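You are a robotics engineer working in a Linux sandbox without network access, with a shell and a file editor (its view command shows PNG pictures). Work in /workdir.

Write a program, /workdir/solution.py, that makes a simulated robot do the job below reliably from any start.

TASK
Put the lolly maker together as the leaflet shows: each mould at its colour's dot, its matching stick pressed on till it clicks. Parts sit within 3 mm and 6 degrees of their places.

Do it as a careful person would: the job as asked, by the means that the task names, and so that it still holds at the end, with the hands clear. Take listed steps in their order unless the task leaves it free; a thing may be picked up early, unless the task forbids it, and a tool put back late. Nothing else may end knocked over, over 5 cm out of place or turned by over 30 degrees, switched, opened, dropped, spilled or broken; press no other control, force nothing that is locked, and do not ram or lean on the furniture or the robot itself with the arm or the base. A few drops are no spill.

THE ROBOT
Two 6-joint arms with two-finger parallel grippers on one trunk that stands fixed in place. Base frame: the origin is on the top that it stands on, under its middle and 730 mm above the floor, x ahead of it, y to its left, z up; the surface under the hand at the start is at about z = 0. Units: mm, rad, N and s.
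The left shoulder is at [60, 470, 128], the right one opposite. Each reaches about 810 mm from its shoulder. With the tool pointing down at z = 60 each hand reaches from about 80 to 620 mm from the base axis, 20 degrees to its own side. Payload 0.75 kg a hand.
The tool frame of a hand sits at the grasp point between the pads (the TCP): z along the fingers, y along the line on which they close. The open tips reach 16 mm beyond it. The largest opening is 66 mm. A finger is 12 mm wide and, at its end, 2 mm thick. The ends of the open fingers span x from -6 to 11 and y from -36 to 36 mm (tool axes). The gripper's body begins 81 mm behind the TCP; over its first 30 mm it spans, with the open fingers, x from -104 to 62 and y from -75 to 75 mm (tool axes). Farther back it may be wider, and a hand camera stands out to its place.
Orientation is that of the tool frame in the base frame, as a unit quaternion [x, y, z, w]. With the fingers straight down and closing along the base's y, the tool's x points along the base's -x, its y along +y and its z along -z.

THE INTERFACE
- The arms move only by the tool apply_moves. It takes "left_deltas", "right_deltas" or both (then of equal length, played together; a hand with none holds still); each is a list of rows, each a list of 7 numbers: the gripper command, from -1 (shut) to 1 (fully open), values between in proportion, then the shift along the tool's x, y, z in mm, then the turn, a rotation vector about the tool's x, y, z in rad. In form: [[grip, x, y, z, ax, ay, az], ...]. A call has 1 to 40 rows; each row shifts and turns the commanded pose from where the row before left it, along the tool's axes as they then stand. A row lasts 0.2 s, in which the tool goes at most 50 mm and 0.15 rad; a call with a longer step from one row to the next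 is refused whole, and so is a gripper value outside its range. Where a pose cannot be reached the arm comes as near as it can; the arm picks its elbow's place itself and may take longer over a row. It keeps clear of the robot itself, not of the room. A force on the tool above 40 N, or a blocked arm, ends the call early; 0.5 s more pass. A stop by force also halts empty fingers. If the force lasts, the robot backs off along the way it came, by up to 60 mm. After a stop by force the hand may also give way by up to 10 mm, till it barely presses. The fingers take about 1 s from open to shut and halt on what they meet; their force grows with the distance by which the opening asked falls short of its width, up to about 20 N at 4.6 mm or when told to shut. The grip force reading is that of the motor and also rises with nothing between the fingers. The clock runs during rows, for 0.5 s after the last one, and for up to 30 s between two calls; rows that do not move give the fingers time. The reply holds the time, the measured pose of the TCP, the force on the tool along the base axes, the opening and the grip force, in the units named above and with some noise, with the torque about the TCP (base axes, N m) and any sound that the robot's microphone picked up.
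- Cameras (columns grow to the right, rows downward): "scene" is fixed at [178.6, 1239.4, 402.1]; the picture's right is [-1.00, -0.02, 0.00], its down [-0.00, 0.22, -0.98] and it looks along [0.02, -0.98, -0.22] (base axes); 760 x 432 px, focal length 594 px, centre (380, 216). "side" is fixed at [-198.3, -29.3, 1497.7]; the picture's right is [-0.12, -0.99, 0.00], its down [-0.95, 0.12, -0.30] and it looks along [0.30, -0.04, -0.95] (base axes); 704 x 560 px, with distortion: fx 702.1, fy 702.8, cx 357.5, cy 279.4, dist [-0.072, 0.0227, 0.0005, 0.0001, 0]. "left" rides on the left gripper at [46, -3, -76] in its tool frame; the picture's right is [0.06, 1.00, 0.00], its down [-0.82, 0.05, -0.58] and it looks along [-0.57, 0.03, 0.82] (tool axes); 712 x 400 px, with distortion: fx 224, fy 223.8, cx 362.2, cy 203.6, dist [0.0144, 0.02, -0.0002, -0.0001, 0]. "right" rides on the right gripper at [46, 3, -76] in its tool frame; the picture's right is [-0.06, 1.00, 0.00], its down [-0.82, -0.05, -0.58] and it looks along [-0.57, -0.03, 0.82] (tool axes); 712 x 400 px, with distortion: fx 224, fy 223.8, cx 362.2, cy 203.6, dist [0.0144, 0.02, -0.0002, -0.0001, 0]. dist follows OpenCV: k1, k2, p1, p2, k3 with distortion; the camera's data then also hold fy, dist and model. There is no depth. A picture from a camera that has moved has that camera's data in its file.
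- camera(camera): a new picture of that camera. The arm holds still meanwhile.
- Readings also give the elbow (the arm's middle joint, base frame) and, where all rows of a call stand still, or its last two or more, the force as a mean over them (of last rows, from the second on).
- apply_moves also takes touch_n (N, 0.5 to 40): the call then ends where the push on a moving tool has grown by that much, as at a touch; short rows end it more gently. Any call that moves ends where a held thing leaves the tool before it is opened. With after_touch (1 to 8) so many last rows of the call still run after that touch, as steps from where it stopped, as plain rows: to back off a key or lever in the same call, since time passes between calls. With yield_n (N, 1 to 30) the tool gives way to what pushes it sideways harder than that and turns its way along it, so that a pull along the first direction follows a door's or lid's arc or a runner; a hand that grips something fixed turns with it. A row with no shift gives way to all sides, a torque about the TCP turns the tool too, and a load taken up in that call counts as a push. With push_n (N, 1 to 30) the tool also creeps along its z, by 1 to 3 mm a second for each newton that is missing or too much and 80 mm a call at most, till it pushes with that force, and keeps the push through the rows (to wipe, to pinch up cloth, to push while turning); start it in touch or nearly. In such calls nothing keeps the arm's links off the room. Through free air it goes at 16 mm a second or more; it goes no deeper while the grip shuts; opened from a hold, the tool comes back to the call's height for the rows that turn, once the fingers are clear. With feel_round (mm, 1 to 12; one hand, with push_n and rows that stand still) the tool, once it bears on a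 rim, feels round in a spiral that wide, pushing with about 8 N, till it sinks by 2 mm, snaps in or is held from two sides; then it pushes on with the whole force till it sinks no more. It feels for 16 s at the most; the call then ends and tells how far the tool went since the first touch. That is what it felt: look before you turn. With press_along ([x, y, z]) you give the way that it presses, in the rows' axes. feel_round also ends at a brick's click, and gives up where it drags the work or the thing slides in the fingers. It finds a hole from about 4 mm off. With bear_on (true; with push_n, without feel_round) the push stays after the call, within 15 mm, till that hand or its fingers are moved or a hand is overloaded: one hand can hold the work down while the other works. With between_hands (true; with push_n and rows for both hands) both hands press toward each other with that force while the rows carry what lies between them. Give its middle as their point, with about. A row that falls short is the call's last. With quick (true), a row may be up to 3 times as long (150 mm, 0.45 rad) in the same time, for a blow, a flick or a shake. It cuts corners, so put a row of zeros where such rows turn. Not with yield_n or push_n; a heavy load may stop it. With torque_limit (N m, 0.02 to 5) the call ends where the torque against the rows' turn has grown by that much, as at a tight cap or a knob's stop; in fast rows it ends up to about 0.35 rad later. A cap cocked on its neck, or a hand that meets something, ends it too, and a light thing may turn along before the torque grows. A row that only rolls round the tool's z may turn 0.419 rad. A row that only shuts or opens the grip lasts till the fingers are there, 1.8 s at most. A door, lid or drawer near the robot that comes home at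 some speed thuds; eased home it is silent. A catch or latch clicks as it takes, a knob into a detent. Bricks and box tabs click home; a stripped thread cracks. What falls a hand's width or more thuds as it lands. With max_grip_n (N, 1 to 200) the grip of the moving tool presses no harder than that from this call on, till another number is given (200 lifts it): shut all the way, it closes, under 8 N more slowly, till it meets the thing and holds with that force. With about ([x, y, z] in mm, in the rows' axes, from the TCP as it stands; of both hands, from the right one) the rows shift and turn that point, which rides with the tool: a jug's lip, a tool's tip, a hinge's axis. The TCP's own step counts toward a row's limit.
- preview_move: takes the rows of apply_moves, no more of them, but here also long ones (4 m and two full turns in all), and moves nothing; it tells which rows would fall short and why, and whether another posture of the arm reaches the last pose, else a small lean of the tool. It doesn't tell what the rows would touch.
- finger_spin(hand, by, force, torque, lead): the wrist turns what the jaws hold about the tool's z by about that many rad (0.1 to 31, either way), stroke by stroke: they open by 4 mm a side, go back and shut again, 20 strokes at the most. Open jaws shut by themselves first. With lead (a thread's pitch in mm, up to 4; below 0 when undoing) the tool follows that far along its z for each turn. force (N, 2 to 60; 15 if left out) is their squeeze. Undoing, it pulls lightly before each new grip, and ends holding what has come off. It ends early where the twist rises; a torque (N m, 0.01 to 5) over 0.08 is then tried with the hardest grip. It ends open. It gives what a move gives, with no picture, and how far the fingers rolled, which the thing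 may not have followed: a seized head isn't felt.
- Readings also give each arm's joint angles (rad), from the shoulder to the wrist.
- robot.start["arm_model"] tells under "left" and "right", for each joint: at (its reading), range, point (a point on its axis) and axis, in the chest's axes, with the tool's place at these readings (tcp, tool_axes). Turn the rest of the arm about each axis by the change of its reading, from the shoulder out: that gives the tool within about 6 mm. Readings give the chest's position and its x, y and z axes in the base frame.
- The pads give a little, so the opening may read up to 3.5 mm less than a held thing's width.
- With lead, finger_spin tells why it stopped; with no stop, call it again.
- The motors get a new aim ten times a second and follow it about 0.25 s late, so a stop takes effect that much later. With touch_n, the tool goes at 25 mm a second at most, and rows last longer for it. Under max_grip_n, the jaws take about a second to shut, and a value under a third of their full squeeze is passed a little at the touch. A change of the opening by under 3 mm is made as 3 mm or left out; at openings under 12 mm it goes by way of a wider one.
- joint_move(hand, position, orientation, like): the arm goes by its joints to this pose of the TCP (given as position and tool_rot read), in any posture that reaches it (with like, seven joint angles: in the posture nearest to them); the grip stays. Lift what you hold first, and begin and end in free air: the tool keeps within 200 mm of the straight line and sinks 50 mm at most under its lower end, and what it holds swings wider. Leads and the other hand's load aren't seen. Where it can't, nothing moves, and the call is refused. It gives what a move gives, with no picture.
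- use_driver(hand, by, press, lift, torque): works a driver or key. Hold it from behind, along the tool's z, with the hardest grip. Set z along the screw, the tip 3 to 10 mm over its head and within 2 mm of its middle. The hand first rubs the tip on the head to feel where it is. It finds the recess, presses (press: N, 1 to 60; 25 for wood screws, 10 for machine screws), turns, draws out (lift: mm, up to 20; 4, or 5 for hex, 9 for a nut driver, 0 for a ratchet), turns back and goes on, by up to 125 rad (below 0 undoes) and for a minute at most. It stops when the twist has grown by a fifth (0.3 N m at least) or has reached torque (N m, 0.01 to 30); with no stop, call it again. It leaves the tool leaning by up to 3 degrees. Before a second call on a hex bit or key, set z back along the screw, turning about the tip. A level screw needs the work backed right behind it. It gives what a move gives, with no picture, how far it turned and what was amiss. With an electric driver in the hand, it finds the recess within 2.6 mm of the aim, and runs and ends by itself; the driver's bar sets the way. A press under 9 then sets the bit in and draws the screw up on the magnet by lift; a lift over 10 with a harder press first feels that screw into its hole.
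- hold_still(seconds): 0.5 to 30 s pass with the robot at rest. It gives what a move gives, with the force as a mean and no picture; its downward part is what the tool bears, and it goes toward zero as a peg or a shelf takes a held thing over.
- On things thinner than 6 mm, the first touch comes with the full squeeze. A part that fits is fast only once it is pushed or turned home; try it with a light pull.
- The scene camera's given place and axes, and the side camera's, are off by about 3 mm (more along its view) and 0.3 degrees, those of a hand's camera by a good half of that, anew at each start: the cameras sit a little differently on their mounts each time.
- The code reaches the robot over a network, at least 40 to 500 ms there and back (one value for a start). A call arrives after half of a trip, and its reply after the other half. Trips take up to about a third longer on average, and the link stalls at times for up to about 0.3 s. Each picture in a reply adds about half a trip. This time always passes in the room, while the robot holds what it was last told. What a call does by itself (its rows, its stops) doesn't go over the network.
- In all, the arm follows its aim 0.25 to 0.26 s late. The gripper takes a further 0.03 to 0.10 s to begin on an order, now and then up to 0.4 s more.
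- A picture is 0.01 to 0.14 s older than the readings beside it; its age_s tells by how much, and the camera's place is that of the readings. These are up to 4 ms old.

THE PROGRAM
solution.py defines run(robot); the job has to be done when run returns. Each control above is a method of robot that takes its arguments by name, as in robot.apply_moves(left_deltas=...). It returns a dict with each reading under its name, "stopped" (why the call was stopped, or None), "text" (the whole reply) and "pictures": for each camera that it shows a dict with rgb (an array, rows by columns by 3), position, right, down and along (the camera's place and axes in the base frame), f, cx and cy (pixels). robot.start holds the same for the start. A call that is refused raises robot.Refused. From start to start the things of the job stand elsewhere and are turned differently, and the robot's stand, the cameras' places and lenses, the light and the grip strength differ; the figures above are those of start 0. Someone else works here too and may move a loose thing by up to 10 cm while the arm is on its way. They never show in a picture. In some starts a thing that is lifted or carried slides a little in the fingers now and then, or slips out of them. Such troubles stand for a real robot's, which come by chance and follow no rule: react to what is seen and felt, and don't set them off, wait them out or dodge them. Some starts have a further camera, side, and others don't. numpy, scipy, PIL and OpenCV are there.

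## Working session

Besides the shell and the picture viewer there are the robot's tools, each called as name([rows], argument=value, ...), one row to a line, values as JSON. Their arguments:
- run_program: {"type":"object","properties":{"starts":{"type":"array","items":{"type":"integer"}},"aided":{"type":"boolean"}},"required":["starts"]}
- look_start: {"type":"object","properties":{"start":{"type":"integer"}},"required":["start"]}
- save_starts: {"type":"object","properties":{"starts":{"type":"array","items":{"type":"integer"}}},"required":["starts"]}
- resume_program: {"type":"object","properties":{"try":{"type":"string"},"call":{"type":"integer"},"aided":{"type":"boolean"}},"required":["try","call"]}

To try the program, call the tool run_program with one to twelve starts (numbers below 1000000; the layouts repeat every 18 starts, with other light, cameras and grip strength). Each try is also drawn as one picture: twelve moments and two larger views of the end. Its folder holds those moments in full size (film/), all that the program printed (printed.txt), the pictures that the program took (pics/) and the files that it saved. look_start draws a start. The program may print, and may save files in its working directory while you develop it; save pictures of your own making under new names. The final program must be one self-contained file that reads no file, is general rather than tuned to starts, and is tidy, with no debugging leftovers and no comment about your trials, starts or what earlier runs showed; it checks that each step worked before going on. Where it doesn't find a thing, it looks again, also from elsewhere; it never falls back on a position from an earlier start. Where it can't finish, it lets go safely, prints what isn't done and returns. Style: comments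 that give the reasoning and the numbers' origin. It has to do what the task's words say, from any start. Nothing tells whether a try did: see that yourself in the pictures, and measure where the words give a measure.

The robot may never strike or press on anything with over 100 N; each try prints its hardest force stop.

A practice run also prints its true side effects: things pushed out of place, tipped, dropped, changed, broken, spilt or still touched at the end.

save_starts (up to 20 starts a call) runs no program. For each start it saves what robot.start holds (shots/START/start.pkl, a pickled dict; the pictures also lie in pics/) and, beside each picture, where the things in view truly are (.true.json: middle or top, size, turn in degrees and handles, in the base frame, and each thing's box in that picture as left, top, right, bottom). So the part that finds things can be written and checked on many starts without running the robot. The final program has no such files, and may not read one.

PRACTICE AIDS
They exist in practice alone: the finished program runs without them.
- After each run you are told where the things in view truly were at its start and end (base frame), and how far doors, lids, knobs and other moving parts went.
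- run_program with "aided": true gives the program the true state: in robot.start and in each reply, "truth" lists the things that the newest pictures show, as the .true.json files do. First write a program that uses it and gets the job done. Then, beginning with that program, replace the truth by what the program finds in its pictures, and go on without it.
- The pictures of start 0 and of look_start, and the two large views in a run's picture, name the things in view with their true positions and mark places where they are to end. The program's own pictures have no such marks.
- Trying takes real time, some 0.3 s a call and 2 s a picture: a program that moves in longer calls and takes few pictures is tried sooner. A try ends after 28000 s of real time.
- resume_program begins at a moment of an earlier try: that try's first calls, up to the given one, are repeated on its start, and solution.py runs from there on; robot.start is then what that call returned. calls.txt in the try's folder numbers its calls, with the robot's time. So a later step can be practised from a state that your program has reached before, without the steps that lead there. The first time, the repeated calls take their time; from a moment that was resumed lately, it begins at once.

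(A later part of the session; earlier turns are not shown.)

```bash
cd /workdir && cat src/10_geometry.py src/20_shapes.py src/30_vision.py; ./build.sh dev/rec.py
```

```text
import itertools
from collections import namedtuple
from contextlib import suppress

import cv2
import numpy as np
from scipy.optimize import least_squares
from scipy.spatial import ConvexHull, cKDTree
from scipy.spatial.transform import Rotation

# ------------------------------------------------------------------------------------------------
# Geometry. A pose is a 4 x 4 matrix; lengths are in mm, angles in rad.
# ------------------------------------------------------------------------------------------------

DEG = np.pi / 180
inv = np.linalg.inv
norm = np.linalg.norm


def pose(rotation, position):
    matrix = np.eye(4)
    matrix[:3, :3], matrix[:3, 3] = rotation, position
    return matrix


def shift(x=0.0, y=0.0, z=0.0):
    return pose(np.eye(3), (x, y, z))


def turn(axis, angle):
    i, j = {"x": (1, 2), "y": (2, 0), "z": (0, 1)}[axis]
    matrix = np.eye(4)
    matrix[i, i] = matrix[j, j] = np.cos(angle)
    matrix[j, i], matrix[i, j] = np.sin(angle), -np.sin(angle)
    return matrix


def twist(six):
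    """The pose of three shifts and a rotation vector."""
    return pose(cv2.Rodrigues(np.array(six[3:], float))[0], six[:3])


def nudged(start, six):
    """A pose shifted, and turned about its own origin, along the base axes."""
    return pose(twist(six)[:3, :3] @ start[:3, :3], start[:3, 3] + six[:3])


def difference(end, start):
    """The six numbers that nudge start into end."""
    rotation = Rotation.from_matrix(end[:3, :3] @ start[:3, :3].T)
    return np.r_[end[:3, 3] - start[:3, 3], rotation.as_rotvec()]


def apply(matrix, points):
    return np.asarray(points, float) @ matrix[:3, :3].T + matrix[:3, 3]


def ramp(value, low, high):
    """0 at low, 1 at high, in proportion between."""
    return np.clip((value - low) / (high - low), 0, 1)


UP, DOWN, HALF_TURN = np.array([0.0, 0.0, 1.0]), turn("y", np.pi), turn("z", np.pi)


# ------------------------------------------------------------------------------------------------
# The parts' shapes, measured in close pictures from known camera places.
# ------------------------------------------------------------------------------------------------

def outline(z, half_x, half_y, radius=None, x=0.0, y=0.0):
    """A level rectangle with round corners; without a radius its short sides are half circles."""
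    radius = min(half_x, half_y) if radius is None else radius
    angle = (np.arange(4)[:, None] + np.linspace(0, 1, 6)).ravel() * np.pi / 2
    side_x, side_y = np.repeat([1, -1, -1, 1], 6), np.repeat([1, 1, -1, -1], 6)
    return np.c_[x + side_x * (half_x - radius + 0.01) + radius * np.cos(angle),
                 y + side_y * (half_y - radius + 0.01) + radius * np.sin(angle),
                 np.full(24, z)]


def solid(*sections, x=0.0, y=0.0):
    """The outlines of a body from its bottom up, closed at both ends."""
    sections = [(sections[0][0], 0, 0), *sections, (sections[-1][0], 0, 0)]
    return [outline(*section, x=x, y=y) for section in sections]


def tube(bottom, top, outer, inner, x=0.0):
    """The outlines of a hollow body: up its outside and down its inside."""
    sections = [(bottom, *outer), (top, *outer), (top, *inner), (bottom, *inner), (bottom, *outer)]
    return [outline(*section, x=x) for section in sections]


class Shape:
    """A mesh of four-cornered faces, stretched between the outlines of each of its bodies."""

    def __init__(self, *bodies):
        self.bodies = [np.vstack(body) for body in bodies]
        self.vertices = np.vstack(self.bodies)
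        faces, first = [], 0
        for body in bodies:
            for level, k in itertools.product(range(len(body) - 1), range(24)):
                a, b = first + 24 * level + k, first + 24 * level + (k + 1) % 24
                faces.append((a, b, b + 24, a + 24))
            first += 24 * len(body)
        self.faces = np.array(faces)
        corners = self.vertices[self.faces]
        self.centres = corners.mean(1)
        self.normals = np.cross(corners[:, 2] - corners[:, 0], corners[:, 3] - corners[:, 1])
        sides = {}
        for index, face in enumerate(faces):
            for a, b in zip(face, face[1:] + face[:1]):
                key = frozenset((tuple(self.vertices[a]), tuple(self.vertices[b])))
                sides.setdefault(key, [a, b]).append(index)
        # Each row: an edge's two vertices, then the face to its left and the one to its right.
        self.edges = np.array([side for side in sides.values() if len(side) == 4])
        # Points all over the surface, about 3 mm apart, to measure clearances with.
        u, v = (grid.ravel()[:, None, None] for grid in np.mgrid[0:1:40j, 0:1:40j])
        dense = ((1 - u) * ((1 - v) * corners[:, 0] + v * corners[:, 1])
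                 + u * ((1 - v) * corners[:, 3] + v * corners[:, 2])).reshape(-1, 3)
        cell = np.round(dense / 3) @ [1e6, 1e3, 1]
        self.points = dense[np.unique(cell, return_index=True)[1]]
        self.middle = self.points.mean(0)


PITCH, POST, PLATE_TOP, DOT_SIDE = 44.0, 121.0, 16.0, -39.0
POST_SHOULDER, POST_TOP, MOULD_HEIGHT = 36.0, 64.0, 82.0

# A mould's origin is the middle of its bottom, a stick's that of its cap's underside. Both are
# thin along x. A stick is a blade, a plug with a lead-in, a cap and a handle.
MOULD = Shape(solid(*[(z, half, half + 8) for z, half in
                      ((0, 9.2), (10, 11.2), (25, 12.3), (45, 13.45), (MOULD_HEIGHT, 13.45))]))
STICK = Shape(solid((-60, 2, 6.5, 1.5), (-7, 2, 6.5, 1.5)),
              solid((-7.2, 8.3, 16.3), (-5.2, 9.9, 17.9), (0, 9.9, 17.9)),
              solid((0, 16.4, 24.4), (3.8, 16.4, 24.4)),
              solid((3.8, 6, 12), (37, 6, 12), (40, 3.7, 9.7)))
# The frame and the base are long along x. The frame is five rings between two rails, on two sleeves.
FRAME = Shape(*[tube(23.4, 32, (22, 30), (14.3, 22.3), x=PITCH * k) for k in range(-2, 3)],
              *[solid((24, 100, 2, 0.3), (32, 100, 2, 0.3), y=y) for y in (-27.2, 27.2)],
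              *[tube(0, 32, (12, 12), (5.5, 5.5), x=x) for x in (-POST, POST)])
BASE = Shape(solid((0, 137, 50, 12), (PLATE_TOP, 137, 50, 12)),
             *[solid((PLATE_TOP, 10, 10), (POST_SHOULDER, 10, 10), (POST_SHOULDER + 0.1, 5, 5),
                     (POST_TOP, 5, 5), x=x) for x in (-POST, POST)])
# The plate mirrors the table and the lamps, so the base is measured by its dots alone.
DOT_PLACES = np.array([(PITCH * k, DOT_SIDE, PLATE_TOP) for k in range(-2, 3)])
DOTS = [Shape(solid((z - 0.1, 7.4, 7.4), (z, 7.4, 7.4), x=x, y=y)) for x, y, z in DOT_PLACES]
# The five holders for sticks that are part of the fittings tray, from that tray's middle.
HOLDERS = Shape(*[solid((5, 16, 12), (8, 16, 12), (8.1, 11.5, 7.5), (71, 11.5, 7.5), x=x, y=y)
                  for x, y in ((-45, -100), (-45, 0), (-45, 100), (45, -50), (45, 50))])
# The trays are 320 x 280 mm. The leaflet leans back from its lower edge, which is its origin.
TRAY_HALF, TRAY_FLOOR, TRAY_RIM = np.array([140.0, 160.0]), 5.0, 9.0
RIM = Shape(tube(TRAY_RIM - 1, TRAY_RIM, (*TRAY_HALF, 12), (*(TRAY_HALF - 5), 8)))
LEAFLET_TOP = 265.0
LEAFLET = np.array([(0.56 * z, y, z) for z in np.arange(0, LEAFLET_TOP + 6, 6) for y in np.arange(-222, 223, 6)])

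# ------------------------------------------------------------------------------------------------
# Seeing. A thing is measured by fitting its shape's silhouette to the edges in hand pictures.
# ------------------------------------------------------------------------------------------------

# Per colour: its hue, the half width of its hue band (degrees) and its least saturation. The wood
# (hue 31, saturation up to 0.65) is what holds orange to so high a saturation. Purple turns pink
# where it mirrors the wood, hence its wide band.
HUES = {"red": (0, 12, 0.38), "orange": (23, 10, 0.69), "yellow": (49, 10, 0.42),
        "green": (110, 35, 0.28), "purple": (293, 45, 0.28)}
# Layers of a picture are kept as bytes, with this value for 1.
UNIT = 36
# Corners of a finger in the tool frame, y counted from its pad; triangulated in its pictures.
FINGER = np.array([(8, 0, 16), (-2, 0, 16), (8, 1.5, 16), (-2, 1.5, 16), (-23, 5, -56),
                   (19, 6, -38), (19, 22, -38), (-23, 24, -56)], float)
KNUCKLE = np.array([(x, y, z) for y in (6, 24)
                    for x, z in ((18, -38), (27, -46), (31, -53), (26, -66), (-23, -56), (-23, -66))])


class View:
    """One picture of a hand camera, freed of distortion."""

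    def __init__(self, arm, picture, opening):
        self.arm, self.opening = arm, opening
        axes = np.array([picture["right"], picture["down"], picture["along"]]).T
        self.joints = arm.joints_at_camera(pose(axes, picture["position"]))
        # The given centre counts from the picture's corner, OpenCV from the first pixel's middle.
        self.focal = np.array([picture["f"], picture.get("fy", picture["f"])])
        self.centre = np.array([picture["cx"], picture["cy"]]) - 0.5
        matrix = np.eye(3)
        matrix[[0, 1], [0, 1]], matrix[:2, 2] = self.focal, self.centre
        height, width = picture["rgb"].shape[:2]
        self.size = np.array([width, height])
        maps = cv2.initUndistortRectifyMap(matrix, np.array(picture.get("dist", np.zeros(5))), None,
                                           matrix, (width, height), cv2.CV_32FC1)
        self.rgb = cv2.remap(picture["rgb"], *maps, cv2.INTER_CUBIC)
        self.framed = ((maps[0] > 2) & (maps[0] < width - 3) & (maps[1] > 2) & (maps[1] < height - 3))
        self.layers = {}
        self.update()

    def update(self):
        """Takes over the arm's present calibration."""
        self.tool = self.arm.tool(self.joints)
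        self.camera = self.tool @ self.arm.mount
        self.blind = (~self.framed).astype(np.uint8)
        for corners, side in itertools.product((FINGER, KNUCKLE), (1, -1)):
            self.cover(self.blind, apply(self.tool, (corners + [0, self.opening / 2, 0]) * [1, side, 1]))
        self.blind = cv2.dilate(self.blind, np.ones((7, 7), np.uint8))

    def project(self, points):
        local = (points - self.camera[:3, 3]) @ self.camera[:3, :3]
        return local[..., :2] / np.maximum(local[..., 2:], 5) * self.focal + self.centre

    def on_level(self, pixels, z):
        """Where the rays through pixels meet the level z."""
        flat = (np.atleast_2d(pixels) - self.centre) / self.focal
        rays = np.c_[flat, np.ones(len(flat))] @ self.camera[:3, :3].T
        return self.camera[:3, 3] + rays * ((z - self.camera[2, 3]) / np.minimum(rays[:, 2:], -1e-3))

    def cover(self, mask, points):
        hull = cv2.convexHull(np.round(self.project(points).clip(-5000, 5000)).astype(np.int32))
        cv2.fillConvexPoly(mask, hull, 1)

    @staticmethod
    def read(image, pixels, outside=0):
        """An image's values at an array of pixel places."""
        flat = np.reshape(pixels, (-1, 2)).astype(np.float32)
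        # OpenCV takes maps of limited side length only, so the places go in rows of 1024.
        grid = np.resize(flat, (len(flat) // 1024 + 1, 1024, 2))
        values = cv2.remap(image, grid, None, cv2.INTER_LINEAR, borderValue=(outside,) * 3)
        values = values.reshape(-1, *image.shape[2:])[:len(flat)]
        return values.reshape(*np.shape(pixels)[:-1], *image.shape[2:])

    def sees(self, pixels):
        return self.read(self.blind, pixels, 1) == 0

    def layer(self, colour):
        """An image that is higher by about UNIT on things of this colour than beside them."""
        if colour not in self.layers:
            rgb = cv2.GaussianBlur(self.rgb.astype(np.float32), (0, 0), 0.6)
            hue, saturation, value = cv2.split(cv2.cvtColor(rgb, cv2.COLOR_RGB2HSV))
            if colour in HUES:
                middle, width, least = HUES[colour]
                off = np.abs((hue - middle + 180) % 360 - 180)
                layer = (ramp(off, width + 2, width - 2) * ramp(value, 12, 24)
                         * ramp(saturation, least - 0.05, least + 0.05))
                if colour == "orange":
                    # A flank that mirrors white plastic pales, but at a hue of 17 to 22, redder than wood.
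                    pale = ramp(np.abs(hue - 18), 6.5, 4.5) * ramp(saturation, 0.28, 0.38) * ramp(value, 70, 90)
                    layer = np.maximum(layer, cv2.morphologyEx(pale, cv2.MORPH_OPEN, np.ones((3, 3), np.uint8)))
                # Highlights leave thin pale streaks.
                layer = cv2.morphologyEx(layer, cv2.MORPH_CLOSE, np.ones((5, 5), np.uint8))
            elif colour == "wood":
                layer = (np.abs(hue - 31) < 7) & (np.abs(saturation - 0.52) < 0.17) & (value > 45)
            else:
                # White plastic is some 1.6 times as bright as the tray, in its weakest channel.
                layer = 2 * np.log(rgb.min(2) / 10 + 1)
                if colour == "thin white":
                    layer = cv2.morphologyEx(layer, cv2.MORPH_TOPHAT, np.ones((27, 27), np.uint8))
                    layer = ramp(layer, 0.3, 0.7) * ramp(saturation, 0.3, 0.2)
            self.layers[colour] = np.round(layer * UNIT).astype(np.uint8)
        return self.layers[colour]

    def shows(self, colour, points):
        """How much of a colour the picture has at points in the room, and which of them it sees."""
        pixels = self.project(points)
        return self.read(self.layer(colour), pixels) / UNIT, self.sees(pixels)

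    def patches(self, colour, level, taken=0):
        """Each patch of a colour: its middle, its area in mm2 if it lay on that level, and its mask."""
        layer = self.layer(colour)
        solid_part = (layer > UNIT / 2) & (self.blind | taken == 0)
        count, labels, stats, _ = cv2.connectedComponentsWithStats(solid_part.astype(np.uint8))
        for label in np.flatnonzero(stats[1:count, cv2.CC_STAT_AREA] > 15) + 1:
            mask = cv2.dilate((labels == label).astype(np.uint8), np.ones((3, 3), np.uint8))
            moments = cv2.moments(layer * mask)
            middle = np.array([moments["m10"], moments["m01"]]) / moments["m00"]
            corner, *sides = self.on_level(middle + [(0, 0), (1, 0), (0, 1)], level)
            yield middle, moments["m00"] / UNIT * norm(np.cross(*(sides - corner))), mask

    def depths(self, points):
        """An image of how near a cloud of points comes, with the gaps between the points closed."""
        column, row = np.round(self.project(points)).astype(int).T
        depth = (points - self.camera[:3, 3]) @ self.camera[:3, 2]
        inside = (depth > 20) & (column >= 0) & (column < self.size[0]) & (row >= 0) & (row < self.size[1])
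        image = np.full(self.size[::-1], 5000, np.float32)
        np.minimum.at(image, (row[inside], column[inside]), depth[inside].astype(np.float32))
        return cv2.erode(image, np.ones((7, 7), np.uint8))

    def mask(self, shape, place, scale=1):
        """Where a shape covers the picture, with scale pixels for each of the picture's."""
        eye = apply(inv(place), self.camera[:3, 3])
        front = np.einsum("ij,ij->i", shape.normals, eye - shape.centres) > 0
        pixels = (self.project(apply(place, shape.vertices)).clip(-2000, 2000) + 0.5) * scale - 0.5
        mask = np.zeros(self.size[::-1] * scale, np.uint8)
        for face in np.round(pixels * 8).astype(np.int32)[shape.faces[front]]:
            cv2.fillConvexPoly(mask, face, 1, shift=3)
        return mask, front

    def silhouette(self, shape, place):
        """Points along a shape's outline in this picture, 3 pixels apart, with outward normals."""
        mask, front = self.mask(shape, place, 2)
        edges = shape.edges[front[shape.edges[:, 2]] != front[shape.edges[:, 3]]]
        ends = apply(place, shape.vertices[np.where(front[edges[:, 2:3]], edges[:, :2], edges[:, 1::-1])])
        pixels = self.project(ends).clip(-2000, 2000)
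        along = pixels[:, 1] - pixels[:, 0]
        length = norm(along, axis=1) + 1e-9
        passed = np.cumsum(length)
        at = np.arange(1.5, length.sum(), 3.0)
        index = np.searchsorted(passed, at)
        back = ((passed[index] - at) / length[index])[:, None]
        points = ends[index, 0] * back + ends[index, 1] * (1 - back)
        normals = along[index, ::-1] / length[index, None] * [-1, 1]
        pixels = self.project(points)
        keep = self.sees(pixels)
        for out in (1.5, 3):
            keep &= self.read(mask, (pixels + out * normals) * 2 + 0.5) == 0
        return points[keep], pixels[keep], normals[keep]

    def edge_offsets(self, colour, pixels, normals, reach):
        """How far out along each normal the colour ends, and whether it does within reach."""
        steps = np.arange(-reach - 2, reach + 2.1, 0.5)
        line = pixels[:, None] + steps[:, None] * normals[:, None]
        sums = np.cumsum(self.read(self.layer(colour), line) / UNIT, axis=1)
        drop = (2 * sums[:, 4:-4] - sums[:, :-8] - sums[:, 8:]) / 4
        if colour == "white":
            # The base mirrors the lamps, and may be brighter than the plastic as well as darker.
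            drop = np.maximum(1.5 * drop, -drop)
        drop = np.minimum(drop, 1)
        drop[~self.sees(line[:, 4:-4])] = 0
        best = np.argmax(drop * (1 - 0.35 * np.abs(steps[4:-4]) / reach), axis=1)
        found = drop[np.arange(len(best)), best] > 0.3
        rough = steps[4:-4][best] + 0.25
        # Blur shifts a colour's border by up to a pixel, but not the steepest change of the picture.
        near = np.arange(-2, 2.1, 0.5)
        line = pixels[:, None] + (rough[:, None] + near)[..., None] * normals[:, None]
        rgb = self.read(self.rgb, line).astype(float)
        change = rgb[:, 2:] - rgb[:, :-2]
        slope = np.einsum("ijk,ik->ij", change, change.sum(1))
        weight = np.maximum(slope - 0.5 * slope.max(1, keepdims=True), 0) + 1e-9
        return rough + weight @ near[1:-1] / weight.sum(1), found

    def evidence(self, parts, place, pivot, reach, screen):
        """Normal equations for the twist about a pivot that brings silhouettes onto their edges.

        parts holds (shape, colour) pairs; screen holds the depths of what else may be in front.
        Also returns how many points of the silhouettes are in sight, and how many lie on an edge.
        """
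        rows, offsets, in_sight = [np.zeros((0, 6))], [np.zeros(0)], 0
        for shape, colour in parts:
            points, pixels, normals = self.silhouette(shape, place)
            depth = (points - self.camera[:3, 3]) @ self.camera[:3, 2]
            clear = self.read(screen, pixels) > depth - 6
            points, pixels, normals, depth = points[clear], pixels[clear], normals[clear], depth[clear]
            if len(points) == 0:
                continue
            offset, found = self.edge_offsets(colour, pixels, normals, reach)
            slope = np.c_[normals * self.focal, -np.sum(normals * (pixels - self.centre), axis=1)]
            slope = (slope / np.maximum(depth, 5)[:, None]) @ self.camera[:3, :3].T @ pivot[:3, :3]
            rows.append(np.c_[slope, np.cross(apply(inv(pivot), points), slope)][found])
            offsets.append(offset[found])
            in_sight += len(points)
        rows, offsets = np.vstack(rows), np.concatenate(offsets)
        # Neighbouring edge points err alike, so each counts as if it were good to a pixel only.
        weight = 1 / (1 + (offsets / (0.25 * reach)) ** 2)
        matrix, vector = (rows.T * weight) @ rows, (rows.T * weight) @ offsets
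        # No picture tells more than its own place is known: the joints read in steps of 1.5 mrad.
        limit = inv(np.eye(6) + matrix * np.repeat([0.25, 0.04 * DEG], 3) ** 2)
        return limit @ matrix, limit @ vector, in_sight, int(np.sum(np.abs(offsets) < 1.2))

    def votes(self, colour, taken):
        """Per pixel: 1 for a colour, -1 for the ground, about 0 for whatever could hide that colour."""
        hiding = np.max([self.layer(other) for other in (*HUES, "thin white") if other != colour], axis=0)
        votes = np.minimum((2.0 * self.layer(colour) + 0.75 * hiding) / UNIT - 1, 1).astype(np.float32)
        votes[(self.blind | taken) > 0] = 0
        return votes

    def poll(self, votes, shape, place):
        """The sum of the votes that a shape covers, in mm2."""
        bodies = [np.round(self.project(apply(place, body[::2]))).astype(np.int32) for body in shape.bodies]
        low = np.clip(np.min([body.min(0) for body in bodies], axis=0), 0, self.size - 1)
        high = np.clip(np.max([body.max(0) for body in bodies], axis=0) + 1, low + 1, self.size)
        mask = np.zeros((high - low)[::-1], np.uint8)
        for body in bodies:
            cv2.fillConvexPoly(mask, cv2.convexHull((body - low).astype(np.int32)), 1)
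        depth = (apply(place, shape.middle) - self.camera[:3, 3]) @ self.camera[:3, 2]
        return np.sum(votes[low[1]:high[1], low[0]:high[0]] * mask) * depth ** 2 / self.focal.prod()
```

run_program(starts=[49,42,54,62,64,65,68,69,73,81,77,76], aided=true)

```text
start 49: the program ran to its end; ended at 1142 s after 818 calls; force stops 0; side effects: none; picture: runs/022_start49/film.png
truly, at the start (base frame, mm): lolly maker base middle [283.0, -149.0, 32.0], turned -91.0 degrees; lolly frame middle [494.0, 234.0, 19.0], turned 12.0 degrees; red lolly mould middle [318.0, 167.0, 46.0], turned -90.0 degrees; orange lolly mould middle [246.0, 300.0, 46.0], turned -178.0 degrees; yellow lolly mould middle [247.0, 87.0, 46.0], turned 151.0 degrees; green lolly mould middle [318.0, 277.0, 46.0], turned -90.0 degrees; purple lolly mould middle [233.0, 236.0, 46.0], turned -55.0 degrees; red lolly stick middle [264.0, -436.0, 22.0], turned -16.0 degrees; orange lolly stick middle [236.0, -548.0, 25.0], turned -127.0 degrees; yellow lolly stick middle [421.0, -407.0, 25.0], turned -105.0 degrees; green lolly stick middle [213.0, -339.0, 25.0], turned -50.0 degrees; purple lolly stick middle [343.0, -503.0, 25.0], turned -170.0 degrees; lolly maker parts tray middle [343.0, 222.0, 5.0], turned -90.0 degrees; lolly maker leaflet middle [610.0, -89.0, 133.0], turned -92.0 degrees; lolly maker fittings tray middle [330.0, -465.0, 36.0], turned -91.0 degrees
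truly, at the end (base frame, mm): lolly maker base middle [283.0, -149.0, 32.0], turned -91.0 degrees; lolly frame middle [283.0, -149.0, 52.0], turned 90.0 degrees; red lolly mould middle [283.0, -61.0, 57.0], turned -90.0 degrees; orange lolly mould middle [283.0, -106.0, 57.0], turned 91.0 degrees; yellow lolly mould middle [282.0, -149.0, 57.0], turned 89.0 degrees; green lolly mould middle [282.0, -193.0, 57.0], turned 89.0 degrees; purple lolly mould middle [283.0, -237.0, 57.0], turned -90.0 degrees; red lolly stick middle [284.0, -61.0, 89.0], turned 89.0 degrees; orange lolly stick middle [283.0, -106.0, 88.0], turned -90.0 degrees; yellow lolly stick middle [282.0, -149.0, 89.0], turned -90.0 degrees; green lolly stick middle [283.0, -193.0, 88.0], turned -88.0 degrees; purple lolly stick middle [283.0, -237.0, 88.0], turned -90.0 degrees; lolly maker fittings tray middle [330.0, -465.0, 36.0], turned -91.0 degrees; lolly maker parts tray middle [343.0, 222.0, 5.0], turned -90.0 degrees
The lolly maker is put together.
calls 819 cpu 97

start 42: the program ran to its end; ended at 1213 s after 791 calls; force stops 0; side effects: none; picture: runs/022_start42/film.png
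truly, at the start (base frame, mm): lolly maker base middle [280.0, -100.0, 32.0], turned -90.0 degrees; lolly frame middle [399.0, 122.0, 19.0], turned 80.0 degrees; red lolly mould middle [309.0, 170.0, 46.0], turned -90.0 degrees; orange lolly mould middle [226.0, 303.0, 46.0], turned -67.0 degrees; yellow lolly mould middle [283.0, 99.0, 46.0], turned -172.0 degrees; green lolly mould middle [308.0, 280.0, 46.0], turned -90.0 degrees; purple lolly mould middle [158.0, 226.0, 41.0], turned 75.0 degrees; red lolly stick middle [260.0, -442.0, 68.0], turned -86.0 degrees; orange lolly stick middle [204.0, -525.0, 25.0], turned 117.0 degrees; yellow lolly stick middle [371.0, -417.0, 25.0], turned -106.0 degrees; green lolly stick middle [199.0, -350.0, 25.0], turned -114.0 degrees; purple lolly stick middle [406.0, -487.0, 24.0], turned 38.0 degrees; lolly maker parts tray middle [334.0, 225.0, 5.0], turned -90.0 degrees; lolly maker leaflet middle [614.0, -75.0, 133.0], turned -89.0 degrees; lolly maker fittings tray middle [304.0, -439.0, 36.0], turned -86.0 degrees
truly, at the end (base frame, mm): lolly maker base middle [280.0, -100.0, 32.0], turned -90.0 degrees; lolly frame middle [280.0, -99.0, 52.0], turned 90.0 degrees; red lolly mould middle [280.0, -11.0, 57.0], turned 89.0 degrees; orange lolly mould middle [280.0, -56.0, 57.0], turned -90.0 degrees; yellow lolly mould middle [280.0, -99.0, 57.0], turned -89.0 degrees; green lolly mould middle [279.0, -144.0, 57.0], turned -90.0 degrees; purple lolly mould middle [280.0, -187.0, 57.0], turned -88.0 degrees; red lolly stick middle [281.0, -11.0, 89.0], turned -91.0 degrees; orange lolly stick middle [280.0, -56.0, 88.0], turned 90.0 degrees; yellow lolly stick middle [280.0, -99.0, 88.0], turned -89.0 degrees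; green lolly stick middle [280.0, -144.0, 88.0], turned -90.0 degrees; purple lolly stick middle [280.0, -187.0, 88.0], turned -89.0 degrees; lolly maker fittings tray middle [304.0, -439.0, 36.0], turned -86.0 degrees; lolly maker parts tray middle [334.0, 225.0, 5.0], turned -90.0 degrees
The lolly maker is put together.
calls 792 cpu 78

start 54: the program ran to its end; ended at 1035 s after 754 calls; force stops 0; side effects: none; picture: runs/022_start54/film.png
truly, at the start (base frame, mm): lolly maker base middle [280.0, -100.0, 32.0], turned -90.0 degrees; lolly frame middle [408.0, 254.0, 21.0], turned -89.0 degrees; red lolly mould middle [318.0, 241.0, 46.0], turned -90.0 degrees; orange lolly mould middle [224.0, 384.0, 46.0], turned -171.0 degrees; yellow lolly mould middle [243.0, 122.0, 46.0], turned 89.0 degrees; green lolly mould middle [302.0, 307.0, 46.0], turned -89.0 degrees; purple lolly mould middle [215.0, 261.0, 46.0], turned 34.0 degrees; red lolly stick middle [203.0, -434.0, 25.0], turned 104.0 degrees; orange lolly stick middle [247.0, -600.0, 20.0], turned -134.0 degrees; yellow lolly stick middle [403.0, -400.0, 25.0], turned -121.0 degrees; green lolly stick middle [212.0, -344.0, 25.0], turned 99.0 degrees; purple lolly stick middle [360.0, -477.0, 68.0], turned -89.0 degrees; lolly maker parts tray middle [328.0, 252.0, 5.0], turned -89.0 degrees; lolly maker leaflet middle [608.0, -100.0, 133.0], turned -91.0 degrees; lolly maker fittings tray middle [315.0, -427.0, 36.0], turned -89.0 degrees
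truly, at the end (base frame, mm): lolly maker base middle [280.0, -100.0, 32.0], turned -90.0 degrees; lolly frame middle [279.0, -100.0, 52.0], turned -90.0 degrees; red lolly mould middle [280.0, -12.0, 57.0], turned 90.0 degrees; orange lolly mould middle [279.0, -56.0, 57.0], turned -90.0 degrees; yellow lolly mould middle [279.0, -100.0, 57.0], turned 90.0 degrees; green lolly mould middle [279.0, -143.0, 57.0], turned 91.0 degrees; purple lolly mould middle [279.0, -188.0, 57.0], turned 91.0 degrees; red lolly stick middle [279.0, -12.0, 88.0], turned 90.0 degrees; orange lolly stick middle [278.0, -56.0, 88.0], turned -90.0 degrees; yellow lolly stick middle [279.0, -100.0, 89.0], turned -90.0 degrees; green lolly stick middle [279.0, -143.0, 88.0], turned -90.0 degrees; purple lolly stick middle [279.0, -188.0, 88.0], turned -90.0 degrees; lolly maker fittings tray middle [315.0, -427.0, 36.0], turned -89.0 degrees; lolly maker parts tray middle [328.0, 252.0, 5.0], turned -89.0 degrees
The lolly maker is put together.
calls 755 cpu 78

start 62: the program ran to its end; ended at 1342 s after 885 calls; force stops 0; side effects: none; picture: runs/022_start62/film.png
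truly, at the start (base frame, mm): lolly maker base middle [342.0, -173.0, 32.0], turned -92.0 degrees; lolly frame middle [430.0, 204.0, 21.0], turned 98.0 degrees; red lolly mould middle [353.0, 132.0, 46.0], turned 0.0 degrees; orange lolly mould middle [218.0, 332.0, 46.0], turned 121.0 degrees; yellow lolly mould middle [260.0, 83.0, 46.0], turned -86.0 degrees; green lolly mould middle [298.0, 251.0, 46.0], turned -86.0 degrees; purple lolly mould middle [218.0, 229.0, 46.0], turned 128.0 degrees; red lolly stick middle [255.0, -510.0, 26.0], turned -49.0 degrees; orange lolly stick middle [338.0, -557.0, 25.0], turned 21.0 degrees; yellow lolly stick middle [429.0, -440.0, 68.0], turned -92.0 degrees; green lolly stick middle [310.0, -356.0, 22.0], turned 66.0 degrees; purple lolly stick middle [465.0, -534.0, 25.0], turned 46.0 degrees; lolly maker parts tray middle [327.0, 198.0, 5.0], turned -86.0 degrees; lolly maker leaflet middle [615.0, -74.0, 133.0], turned -89.0 degrees; lolly maker fittings tray middle [383.0, -489.0, 36.0], turned -92.0 degrees
truly, at the end (base frame, mm): lolly maker base middle [342.0, -173.0, 32.0], turned -92.0 degrees; lolly frame middle [341.0, -173.0, 52.0], turned 88.0 degrees; red lolly mould middle [344.0, -84.0, 57.0], turned -91.0 degrees; orange lolly mould middle [342.0, -129.0, 57.0], turned -91.0 degrees; yellow lolly mould middle [342.0, -172.0, 57.0], turned -92.0 degrees; green lolly mould middle [340.0, -217.0, 57.0], turned 89.0 degrees; purple lolly mould middle [338.0, -261.0, 57.0], turned -92.0 degrees; red lolly stick middle [344.0, -85.0, 88.0], turned 88.0 degrees; orange lolly stick middle [342.0, -129.0, 88.0], turned -91.0 degrees; yellow lolly stick middle [342.0, -172.0, 88.0], turned -91.0 degrees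; green lolly stick middle [341.0, -217.0, 88.0], turned -93.0 degrees; purple lolly stick middle [338.0, -261.0, 89.0], turned -91.0 degrees; lolly maker fittings tray middle [383.0, -489.0, 36.0], turned -92.0 degrees; lolly maker parts tray middle [327.0, 198.0, 5.0], turned -86.0 degrees
The lolly maker is put together.
calls 886 cpu 99

start 64: the program ran to its end; ended at 1454 s after 887 calls; force stops 0; side effects: none; picture: runs/022_start64/film.png
truly, at the start (base frame, mm): lolly maker base middle [280.0, -50.0, 32.0], turned -90.0 degrees; lolly frame middle [410.0, 265.0, 21.0], turned -90.0 degrees; red lolly mould middle [326.0, 193.0, 46.0], turned -81.0 degrees; orange lolly mould middle [149.0, 341.0, 41.0], turned 19.0 degrees; yellow lolly mould middle [158.0, 161.0, 41.0], turned -98.0 degrees; green lolly mould middle [330.0, 309.0, 46.0], turned 118.0 degrees; purple lolly mould middle [248.0, 287.0, 46.0], turned -2.0 degrees; red lolly stick middle [276.0, -338.0, 25.0], turned -175.0 degrees; orange lolly stick middle [301.0, -561.0, 20.0], turned -128.0 degrees; yellow lolly stick middle [430.0, -292.0, 24.0], turned 46.0 degrees; green lolly stick middle [229.0, -287.0, 25.0], turned -105.0 degrees; purple lolly stick middle [421.0, -426.0, 25.0], turned -151.0 degrees; lolly maker parts tray middle [330.0, 265.0, 5.0], turned -90.0 degrees; lolly maker leaflet middle [594.0, 33.0, 133.0], turned -87.0 degrees; lolly maker fittings tray middle [331.0, -369.0, 36.0], turned -89.0 degrees
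truly, at the end (base frame, mm): lolly maker base middle [280.0, -50.0, 32.0], turned -90.0 degrees; lolly frame middle [280.0, -50.0, 52.0], turned 90.0 degrees; red lolly mould middle [279.0, 39.0, 57.0], turned -89.0 degrees; orange lolly mould middle [279.0, -6.0, 57.0], turned -91.0 degrees; yellow lolly mould middle [280.0, -49.0, 57.0], turned -89.0 degrees; green lolly mould middle [280.0, -94.0, 57.0], turned 91.0 degrees; purple lolly mould middle [281.0, -138.0, 57.0], turned 92.0 degrees; red lolly stick middle [280.0, 39.0, 88.0], turned 90.0 degrees; orange lolly stick middle [280.0, -6.0, 89.0], turned -89.0 degrees; yellow lolly stick middle [280.0, -49.0, 88.0], turned -89.0 degrees; green lolly stick middle [280.0, -93.0, 89.0], turned -90.0 degrees; purple lolly stick middle [282.0, -138.0, 89.0], turned -90.0 degrees; lolly maker fittings tray middle [331.0, -369.0, 36.0], turned -89.0 degrees; lolly maker parts tray middle [330.0, 265.0, 5.0], turned -90.0 degrees
Looking again, as the arm is in its own way.
The lolly maker is put together.
calls 888 cpu 93

start 65: the program ran to its end; ended at 1222 s after 818 calls; force stops 0; side effects: none; picture: runs/022_start65/film.png
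truly, at the start (base frame, mm): lolly maker base middle [280.0, -100.0, 32.0], turned -90.0 degrees; lolly frame middle [404.0, 87.0, 19.0], turned -94.0 degrees; red lolly mould middle [311.0, 178.0, 46.0], turned -91.0 degrees; orange lolly mould middle [148.0, 323.0, 41.0], turned 48.0 degrees; yellow lolly mould middle [159.0, 160.0, 41.0], turned 162.0 degrees; green lolly mould middle [302.0, 247.0, 46.0], turned 33.0 degrees; purple lolly mould middle [238.0, 222.0, 46.0], turned -107.0 degrees; red lolly stick middle [230.0, -420.0, 25.0], turned 41.0 degrees; orange lolly stick middle [229.0, -603.0, 25.0], turned 134.0 degrees; yellow lolly stick middle [420.0, -388.0, 25.0], turned 100.0 degrees; green lolly stick middle [282.0, -326.0, 24.0], turned 29.0 degrees; purple lolly stick middle [314.0, -503.0, 25.0], turned 90.0 degrees; lolly maker leaflet middle [603.0, -91.0, 133.0], turned -89.0 degrees; lolly maker parts tray middle [336.0, 233.0, 5.0], turned -91.0 degrees; lolly maker fittings tray middle [333.0, -454.0, 36.0], turned -89.0 degrees
truly, at the end (base frame, mm): lolly maker base middle [280.0, -100.0, 32.0], turned -90.0 degrees; lolly frame middle [280.0, -100.0, 52.0], turned -90.0 degrees; red lolly mould middle [280.0, -12.0, 57.0], turned 89.0 degrees; orange lolly mould middle [280.0, -56.0, 57.0], turned -91.0 degrees; yellow lolly mould middle [280.0, -100.0, 57.0], turned 90.0 degrees; green lolly mould middle [279.0, -144.0, 57.0], turned 91.0 degrees; purple lolly mould middle [280.0, -188.0, 57.0], turned -89.0 degrees; red lolly stick middle [280.0, -12.0, 88.0], turned 90.0 degrees; orange lolly stick middle [280.0, -56.0, 88.0], turned -91.0 degrees; yellow lolly stick middle [279.0, -100.0, 88.0], turned -89.0 degrees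; green lolly stick middle [280.0, -144.0, 89.0], turned -90.0 degrees; purple lolly stick middle [279.0, -188.0, 88.0], turned -90.0 degrees; lolly maker fittings tray middle [333.0, -454.0, 36.0], turned -89.0 degrees; lolly maker parts tray middle [336.0, 233.0, 5.0], turned -91.0 degrees
The lolly maker is put together.
calls 819 cpu 86

start 68: the program ran to its end; ended at 1145 s after 774 calls; force stops 0; side effects: none; picture: runs/022_start68/film.png
truly, at the start (base frame, mm): lolly maker base middle [280.0, -100.0, 32.0], turned -90.0 degrees; lolly frame middle [469.0, 243.0, 19.0], turned -48.0 degrees; red lolly mould middle [305.0, 160.0, 46.0], turned -90.0 degrees; orange lolly mould middle [213.0, 325.0, 46.0], turned 4.0 degrees; yellow lolly mould middle [288.0, 84.0, 46.0], turned 144.0 degrees; green lolly mould middle [305.0, 270.0, 46.0], turned -90.0 degrees; purple lolly mould middle [157.0, 187.0, 41.0], turned 78.0 degrees; red lolly stick middle [209.0, -437.0, 24.0], turned -137.0 degrees; orange lolly stick middle [214.0, -610.0, 20.0], turned -25.0 degrees; yellow lolly stick middle [327.0, -402.0, 25.0], turned 159.0 degrees; green lolly stick middle [142.0, -314.0, 20.0], turned 120.0 degrees; purple lolly stick middle [300.0, -507.0, 25.0], turned 82.0 degrees; lolly maker parts tray middle [330.0, 215.0, 5.0], turned -90.0 degrees; lolly maker leaflet middle [595.0, -100.0, 133.0], turned -90.0 degrees; lolly maker fittings tray middle [309.0, -431.0, 36.0], turned -89.0 degrees
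truly, at the end (base frame, mm): lolly maker base middle [280.0, -100.0, 32.0], turned -90.0 degrees; lolly frame middle [280.0, -100.0, 52.0], turned -90.0 degrees; red lolly mould middle [279.0, -11.0, 57.0], turned -90.0 degrees; orange lolly mould middle [279.0, -56.0, 57.0], turned -91.0 degrees; yellow lolly mould middle [280.0, -100.0, 57.0], turned 90.0 degrees; green lolly mould middle [279.0, -144.0, 57.0], turned -91.0 degrees; purple lolly mould middle [280.0, -188.0, 57.0], turned 94.0 degrees; red lolly stick middle [279.0, -12.0, 88.0], turned 90.0 degrees; orange lolly stick middle [278.0, -56.0, 88.0], turned -89.0 degrees; yellow lolly stick middle [279.0, -100.0, 88.0], turned -90.0 degrees; green lolly stick middle [278.0, -144.0, 88.0], turned -91.0 degrees; purple lolly stick middle [280.0, -188.0, 88.0], turned -90.0 degrees; lolly maker fittings tray middle [309.0, -430.0, 36.0], turned -89.0 degrees; lolly maker parts tray middle [330.0, 215.0, 5.0], turned -90.0 degrees
The lolly maker is put together.
calls 775 cpu 81

start 69: the program ran to its end; ended at 1523 s after 1032 calls; force stops 0; side effects: none; picture: runs/022_start69/film.png
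truly, at the start (base frame, mm): lolly maker base middle [280.0, -100.0, 32.0], turned -90.0 degrees; lolly frame middle [440.0, 163.0, 19.0], turned -97.0 degrees; red lolly mould middle [340.0, 157.0, 46.0], turned -152.0 degrees; orange lolly mould middle [267.0, 315.0, 46.0], turned -105.0 degrees; yellow lolly mould middle [150.0, 125.0, 41.0], turned -63.0 degrees; green lolly mould middle [333.0, 276.0, 46.0], turned -63.0 degrees; purple lolly mould middle [206.0, 232.0, 46.0], turned 21.0 degrees; red lolly stick middle [226.0, -448.0, 25.0], turned -29.0 degrees; orange lolly stick middle [213.0, -534.0, 25.0], turned -73.0 degrees; yellow lolly stick middle [379.0, -304.0, 26.0], turned 75.0 degrees; green lolly stick middle [162.0, -272.0, 20.0], turned -86.0 degrees; purple lolly stick middle [316.0, -469.0, 25.0], turned -145.0 degrees; lolly maker parts tray middle [330.0, 215.0, 5.0], turned -90.0 degrees; lolly maker leaflet middle [604.0, -96.0, 133.0], turned -89.0 degrees; lolly maker fittings tray middle [308.0, -443.0, 36.0], turned -95.0 degrees
truly, at the end (base frame, mm): lolly maker base middle [280.0, -100.0, 32.0], turned -90.0 degrees; lolly frame middle [280.0, -99.0, 52.0], turned -90.0 degrees; red lolly mould middle [281.0, -12.0, 57.0], turned -91.0 degrees; orange lolly mould middle [280.0, -55.0, 57.0], turned -91.0 degrees; yellow lolly mould middle [281.0, -100.0, 57.0], turned -89.0 degrees; green lolly mould middle [280.0, -144.0, 57.0], turned 90.0 degrees; purple lolly mould middle [279.0, -188.0, 57.0], turned 89.0 degrees; red lolly stick middle [281.0, -12.0, 88.0], turned -90.0 degrees; orange lolly stick middle [281.0, -55.0, 88.0], turned -89.0 degrees; yellow lolly stick middle [420.0, -29.0, 20.0], turned -92.0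 degrees; green lolly stick middle [162.0, -272.0, 20.0], turned -87.0 degrees; purple lolly stick middle [315.0, -472.0, 25.0], turned -144.0 degrees; lolly maker leaflet middle [604.0, -96.0, 133.0], turned -89.0 degrees; lolly maker parts tray middle [330.0, 215.0, 5.0], turned -90.0 degrees; lolly maker fittings tray middle [307.0, -447.0, 36.0], turned -94.0 degrees
Looking again, as the yellow mould isn't where it was expected.
Looking again, as the yellow mould isn't where it was expected.
Looking again, as the yellow stick isn't where it was expected.
Looking again, as the yellow stick isn't where it was expected.
Looking again, as the yellow stick doesn't sit in the fingers as it did.
Looking again, as the yellow stick doesn't sit in the fingers as it did.
Looking again, as the yellow stick isn't where it was expected.
ntimeError: too many setbacks

calls 1033 cpu 135

start 73: the program ran to its end; ended at 1388 s after 824 calls; force stops 0; side effects: none; picture: runs/022_start73/film.png
truly, at the start (base frame, mm): lolly maker base middle [322.0, -98.0, 32.0], turned -91.0 degrees; lolly frame middle [410.0, 215.0, 21.0], turned -90.0 degrees; red lolly mould middle [305.0, 160.0, 46.0], turned -90.0 degrees; orange lolly mould middle [215.0, 289.0, 46.0], turned -126.0 degrees; yellow lolly mould middle [171.0, 114.0, 41.0], turned 141.0 degrees; green lolly mould middle [305.0, 270.0, 46.0], turned -90.0 degrees; purple lolly mould middle [153.0, 206.0, 41.0], turned -39.0 degrees; red lolly stick middle [239.0, -409.0, 25.0], turned -67.0 degrees; orange lolly stick middle [290.0, -594.0, 20.0], turned -109.0 degrees; yellow lolly stick middle [354.0, -391.0, 25.0], turned -88.0 degrees; green lolly stick middle [272.0, -287.0, 24.0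], turned 156.0 degrees; purple lolly stick middle [435.0, -495.0, 25.0], turned 160.0 degrees; lolly maker parts tray middle [330.0, 215.0, 5.0], turned -90.0 degrees; lolly maker leaflet middle [593.0, -75.0, 133.0], turned -88.0 degrees; lolly maker fittings tray middle [328.0, -422.0, 36.0], turned -91.0 degrees
truly, at the end (base frame, mm): lolly maker base middle [322.0, -98.0, 32.0], turned -91.0 degrees; lolly frame middle [322.0, -97.0, 52.0], turned -91.0 degrees; red lolly mould middle [323.0, -9.0, 57.0], turned -91.0 degrees; orange lolly mould middle [323.0, -53.0, 57.0], turned 89.0 degrees; yellow lolly mould middle [321.0, -97.0, 57.0], turned 90.0 degrees; green lolly mould middle [321.0, -141.0, 57.0], turned 89.0 degrees; purple lolly mould middle [321.0, -185.0, 57.0], turned -90.0 degrees; red lolly stick middle [322.0, -9.0, 89.0], turned 88.0 degrees; orange lolly stick middle [323.0, -53.0, 88.0], turned -91.0 degrees; yellow lolly stick middle [321.0, -97.0, 88.0], turned -90.0 degrees; green lolly stick middle [321.0, -141.0, 88.0], turned -90.0 degrees; purple lolly stick middle [322.0, -185.0, 89.0], turned -90.0 degrees; lolly maker fittings tray middle [328.0, -422.0, 36.0], turned -91.0 degrees; lolly maker parts tray middle [330.0, 215.0, 5.0], turned -90.0 degrees
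The lolly maker is put together.
calls 825 cpu 89

start 81: the program ran to its end; ended at 1156 s after 840 calls; force stops 0; side effects: none; picture: runs/022_start81/film.png
truly, at the start (base frame, mm): lolly maker base middle [264.0, -241.0, 32.0], turned -87.0 degrees; lolly frame middle [430.0, 212.0, 19.0], turned -53.0 degrees; red lolly mould middle [283.0, 91.0, 46.0], turned 70.0 degrees; orange lolly mould middle [195.0, 315.0, 46.0], turned 31.0 degrees; yellow lolly mould middle [193.0, 74.0, 46.0], turned -91.0 degrees; green lolly mould middle [272.0, 241.0, 46.0], turned 169.0 degrees; purple lolly mould middle [167.0, 191.0, 46.0], turned -21.0 degrees; red lolly stick middle [206.0, -559.0, 26.0], turned 159.0 degrees; orange lolly stick middle [217.0, -666.0, 25.0], turned 19.0 degrees; yellow lolly stick middle [383.0, -454.0, 25.0], turned -40.0 degrees; green lolly stick middle [225.0, -432.0, 25.0], turned -63.0 degrees; purple lolly stick middle [398.0, -577.0, 25.0], turned -22.0 degrees; lolly maker parts tray middle [269.0, 183.0, 5.0], turned -91.0 degrees; lolly maker leaflet middle [537.0, -152.0, 133.0], turned -93.0 degrees; lolly maker fittings tray middle [329.0, -553.0, 36.0], turned -87.0 degrees
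truly, at the end (base frame, mm): lolly maker base middle [265.0, -241.0, 32.0], turned -87.0 degrees; lolly frame middle [264.0, -241.0, 52.0], turned -87.0 degrees; red lolly mould middle [260.0, -153.0, 57.0], turned 91.0 degrees; orange lolly mould middle [262.0, -197.0, 57.0], turned -89.0 degrees; yellow lolly mould middle [264.0, -240.0, 57.0], turned -86.0 degrees; green lolly mould middle [266.0, -285.0, 57.0], turned 93.0 degrees; purple lolly mould middle [268.0, -329.0, 57.0], turned 95.0 degrees; red lolly stick middle [260.0, -153.0, 88.0], turned -87.0 degrees; orange lolly stick middle [263.0, -196.0, 88.0], turned -87.0 degrees; yellow lolly stick middle [264.0, -240.0, 89.0], turned -87.0 degrees; green lolly stick middle [266.0, -285.0, 88.0], turned -87.0 degrees; purple lolly stick middle [269.0, -329.0, 88.0], turned -87.0 degrees; lolly maker fittings tray middle [329.0, -553.0, 36.0], turned -87.0 degrees; lolly maker parts tray middle [269.0, 183.0, 5.0], turned -91.0 degrees; lolly maker leaflet middle [537.0, -152.0, 133.0], turned -93.0 degrees
The lolly maker is put together.
calls 841 cpu 93

start 77: the program ran to its end; ended at 1041 s after 758 calls; force stops 0; side effects: none; picture: runs/022_start77/film.png
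truly, at the start (base frame, mm): lolly maker base middle [280.0, -100.0, 32.0], turned -90.0 degrees; lolly frame middle [441.0, 211.0, 21.0], turned -87.0 degrees; red lolly mould middle [340.0, 183.0, 46.0], turned -74.0 degrees; orange lolly mould middle [290.0, 337.0, 46.0], turned 83.0 degrees; yellow lolly mould middle [231.0, 151.0, 46.0], turned 99.0 degrees; green lolly mould middle [311.0, 289.0, 46.0], turned -94.0 degrees; purple lolly mould middle [217.0, 244.0, 46.0], turned -163.0 degrees; red lolly stick middle [248.0, -463.0, 25.0], turned -70.0 degrees; orange lolly stick middle [223.0, -538.0, 25.0], turned -67.0 degrees; yellow lolly stick middle [418.0, -392.0, 25.0], turned 52.0 degrees; green lolly stick middle [193.0, -365.0, 20.0], turned 165.0 degrees; purple lolly stick middle [378.0, -511.0, 68.0], turned -91.0 degrees; lolly maker parts tray middle [332.0, 232.0, 5.0], turned -94.0 degrees; lolly maker leaflet middle [605.0, -124.0, 133.0], turned -92.0 degrees; lolly maker fittings tray middle [334.0, -460.0, 36.0], turned -91.0 degrees
truly, at the end (base frame, mm): lolly maker base middle [280.0, -100.0, 32.0], turned -90.0 degrees; lolly frame middle [280.0, -100.0, 52.0], turned -90.0 degrees; red lolly mould middle [279.0, -11.0, 57.0], turned 90.0 degrees; orange lolly mould middle [279.0, -56.0, 57.0], turned 92.0 degrees; yellow lolly mould middle [279.0, -100.0, 57.0], turned 91.0 degrees; green lolly mould middle [280.0, -144.0, 57.0], turned -89.0 degrees; purple lolly mould middle [280.0, -187.0, 57.0], turned -90.0 degrees; red lolly stick middle [280.0, -11.0, 88.0], turned 90.0 degrees; orange lolly stick middle [280.0, -56.0, 88.0], turned -89.0 degrees; yellow lolly stick middle [280.0, -100.0, 89.0], turned -90.0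 degrees; green lolly stick middle [281.0, -144.0, 89.0], turned -88.0 degrees; purple lolly stick middle [281.0, -187.0, 89.0], turned -89.0 degrees; lolly maker fittings tray middle [334.0, -459.0, 36.0], turned -91.0 degrees; lolly maker parts tray middle [332.0, 232.0, 5.0], turned -94.0 degrees
The lolly maker is put together.
calls 759 cpu 85

start 76: the program ran to its end; ended at 1285 s after 897 calls; force stops 0; side effects: none; picture: runs/022_start76/film.png
truly, at the start (base frame, mm): lolly maker base middle [280.0, -100.0, 32.0], turned -90.0 degrees; lolly frame middle [433.0, 353.0, 19.0], turned 69.0 degrees; red lolly mould middle [308.0, 186.0, 46.0], turned -87.0 degrees; orange lolly mould middle [162.0, 238.0, 41.0], turned -178.0 degrees; yellow lolly mould middle [289.0, 125.0, 46.0], turned 132.0 degrees; green lolly mould middle [316.0, 274.0, 46.0], turned 1.0 degrees; purple lolly mould middle [224.0, 244.0, 46.0], turned 172.0 degrees; red lolly stick middle [294.0, -390.0, 25.0], turned -167.0 degrees; orange lolly stick middle [258.0, -537.0, 25.0], turned 62.0 degrees; yellow lolly stick middle [408.0, -344.0, 25.0], turned -165.0 degrees; green lolly stick middle [245.0, -316.0, 25.0], turned -155.0 degrees; purple lolly stick middle [394.0, -435.0, 25.0], turned -48.0 degrees; lolly maker parts tray middle [330.0, 242.0, 5.0], turned -87.0 degrees; lolly maker leaflet middle [613.0, -31.0, 133.0], turned -90.0 degrees; lolly maker fittings tray middle [337.0, -426.0, 36.0], turned -89.0 degrees
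truly, at the end (base frame, mm): lolly maker base middle [280.0, -100.0, 32.0], turned -90.0 degrees; lolly frame middle [280.0, -100.0, 52.0], turned 90.0 degrees; red lolly mould middle [280.0, -11.0, 57.0], turned 90.0 degrees; orange lolly mould middle [279.0, -57.0, 57.0], turned 88.0 degrees; yellow lolly mould middle [280.0, -99.0, 57.0], turned 89.0 degrees; green lolly mould middle [279.0, -144.0, 57.0], turned -90.0 degrees; purple lolly mould middle [279.0, -188.0, 57.0], turned 91.0 degrees; red lolly stick middle [279.0, -11.0, 88.0], turned 90.0 degrees; orange lolly stick middle [278.0, -57.0, 89.0], turned -90.0 degrees; yellow lolly stick middle [280.0, -100.0, 89.0], turned -90.0 degrees; green lolly stick middle [279.0, -144.0, 89.0], turned -89.0 degrees; purple lolly stick middle [279.0, -188.0, 88.0], turned -88.0 degrees; lolly maker fittings tray middle [337.0, -426.0, 36.0], turned -89.0 degrees; lolly maker parts tray middle [330.0, 242.0, 5.0], turned -87.0 degrees
The lolly maker is put together.
calls 898 cpu 102
```

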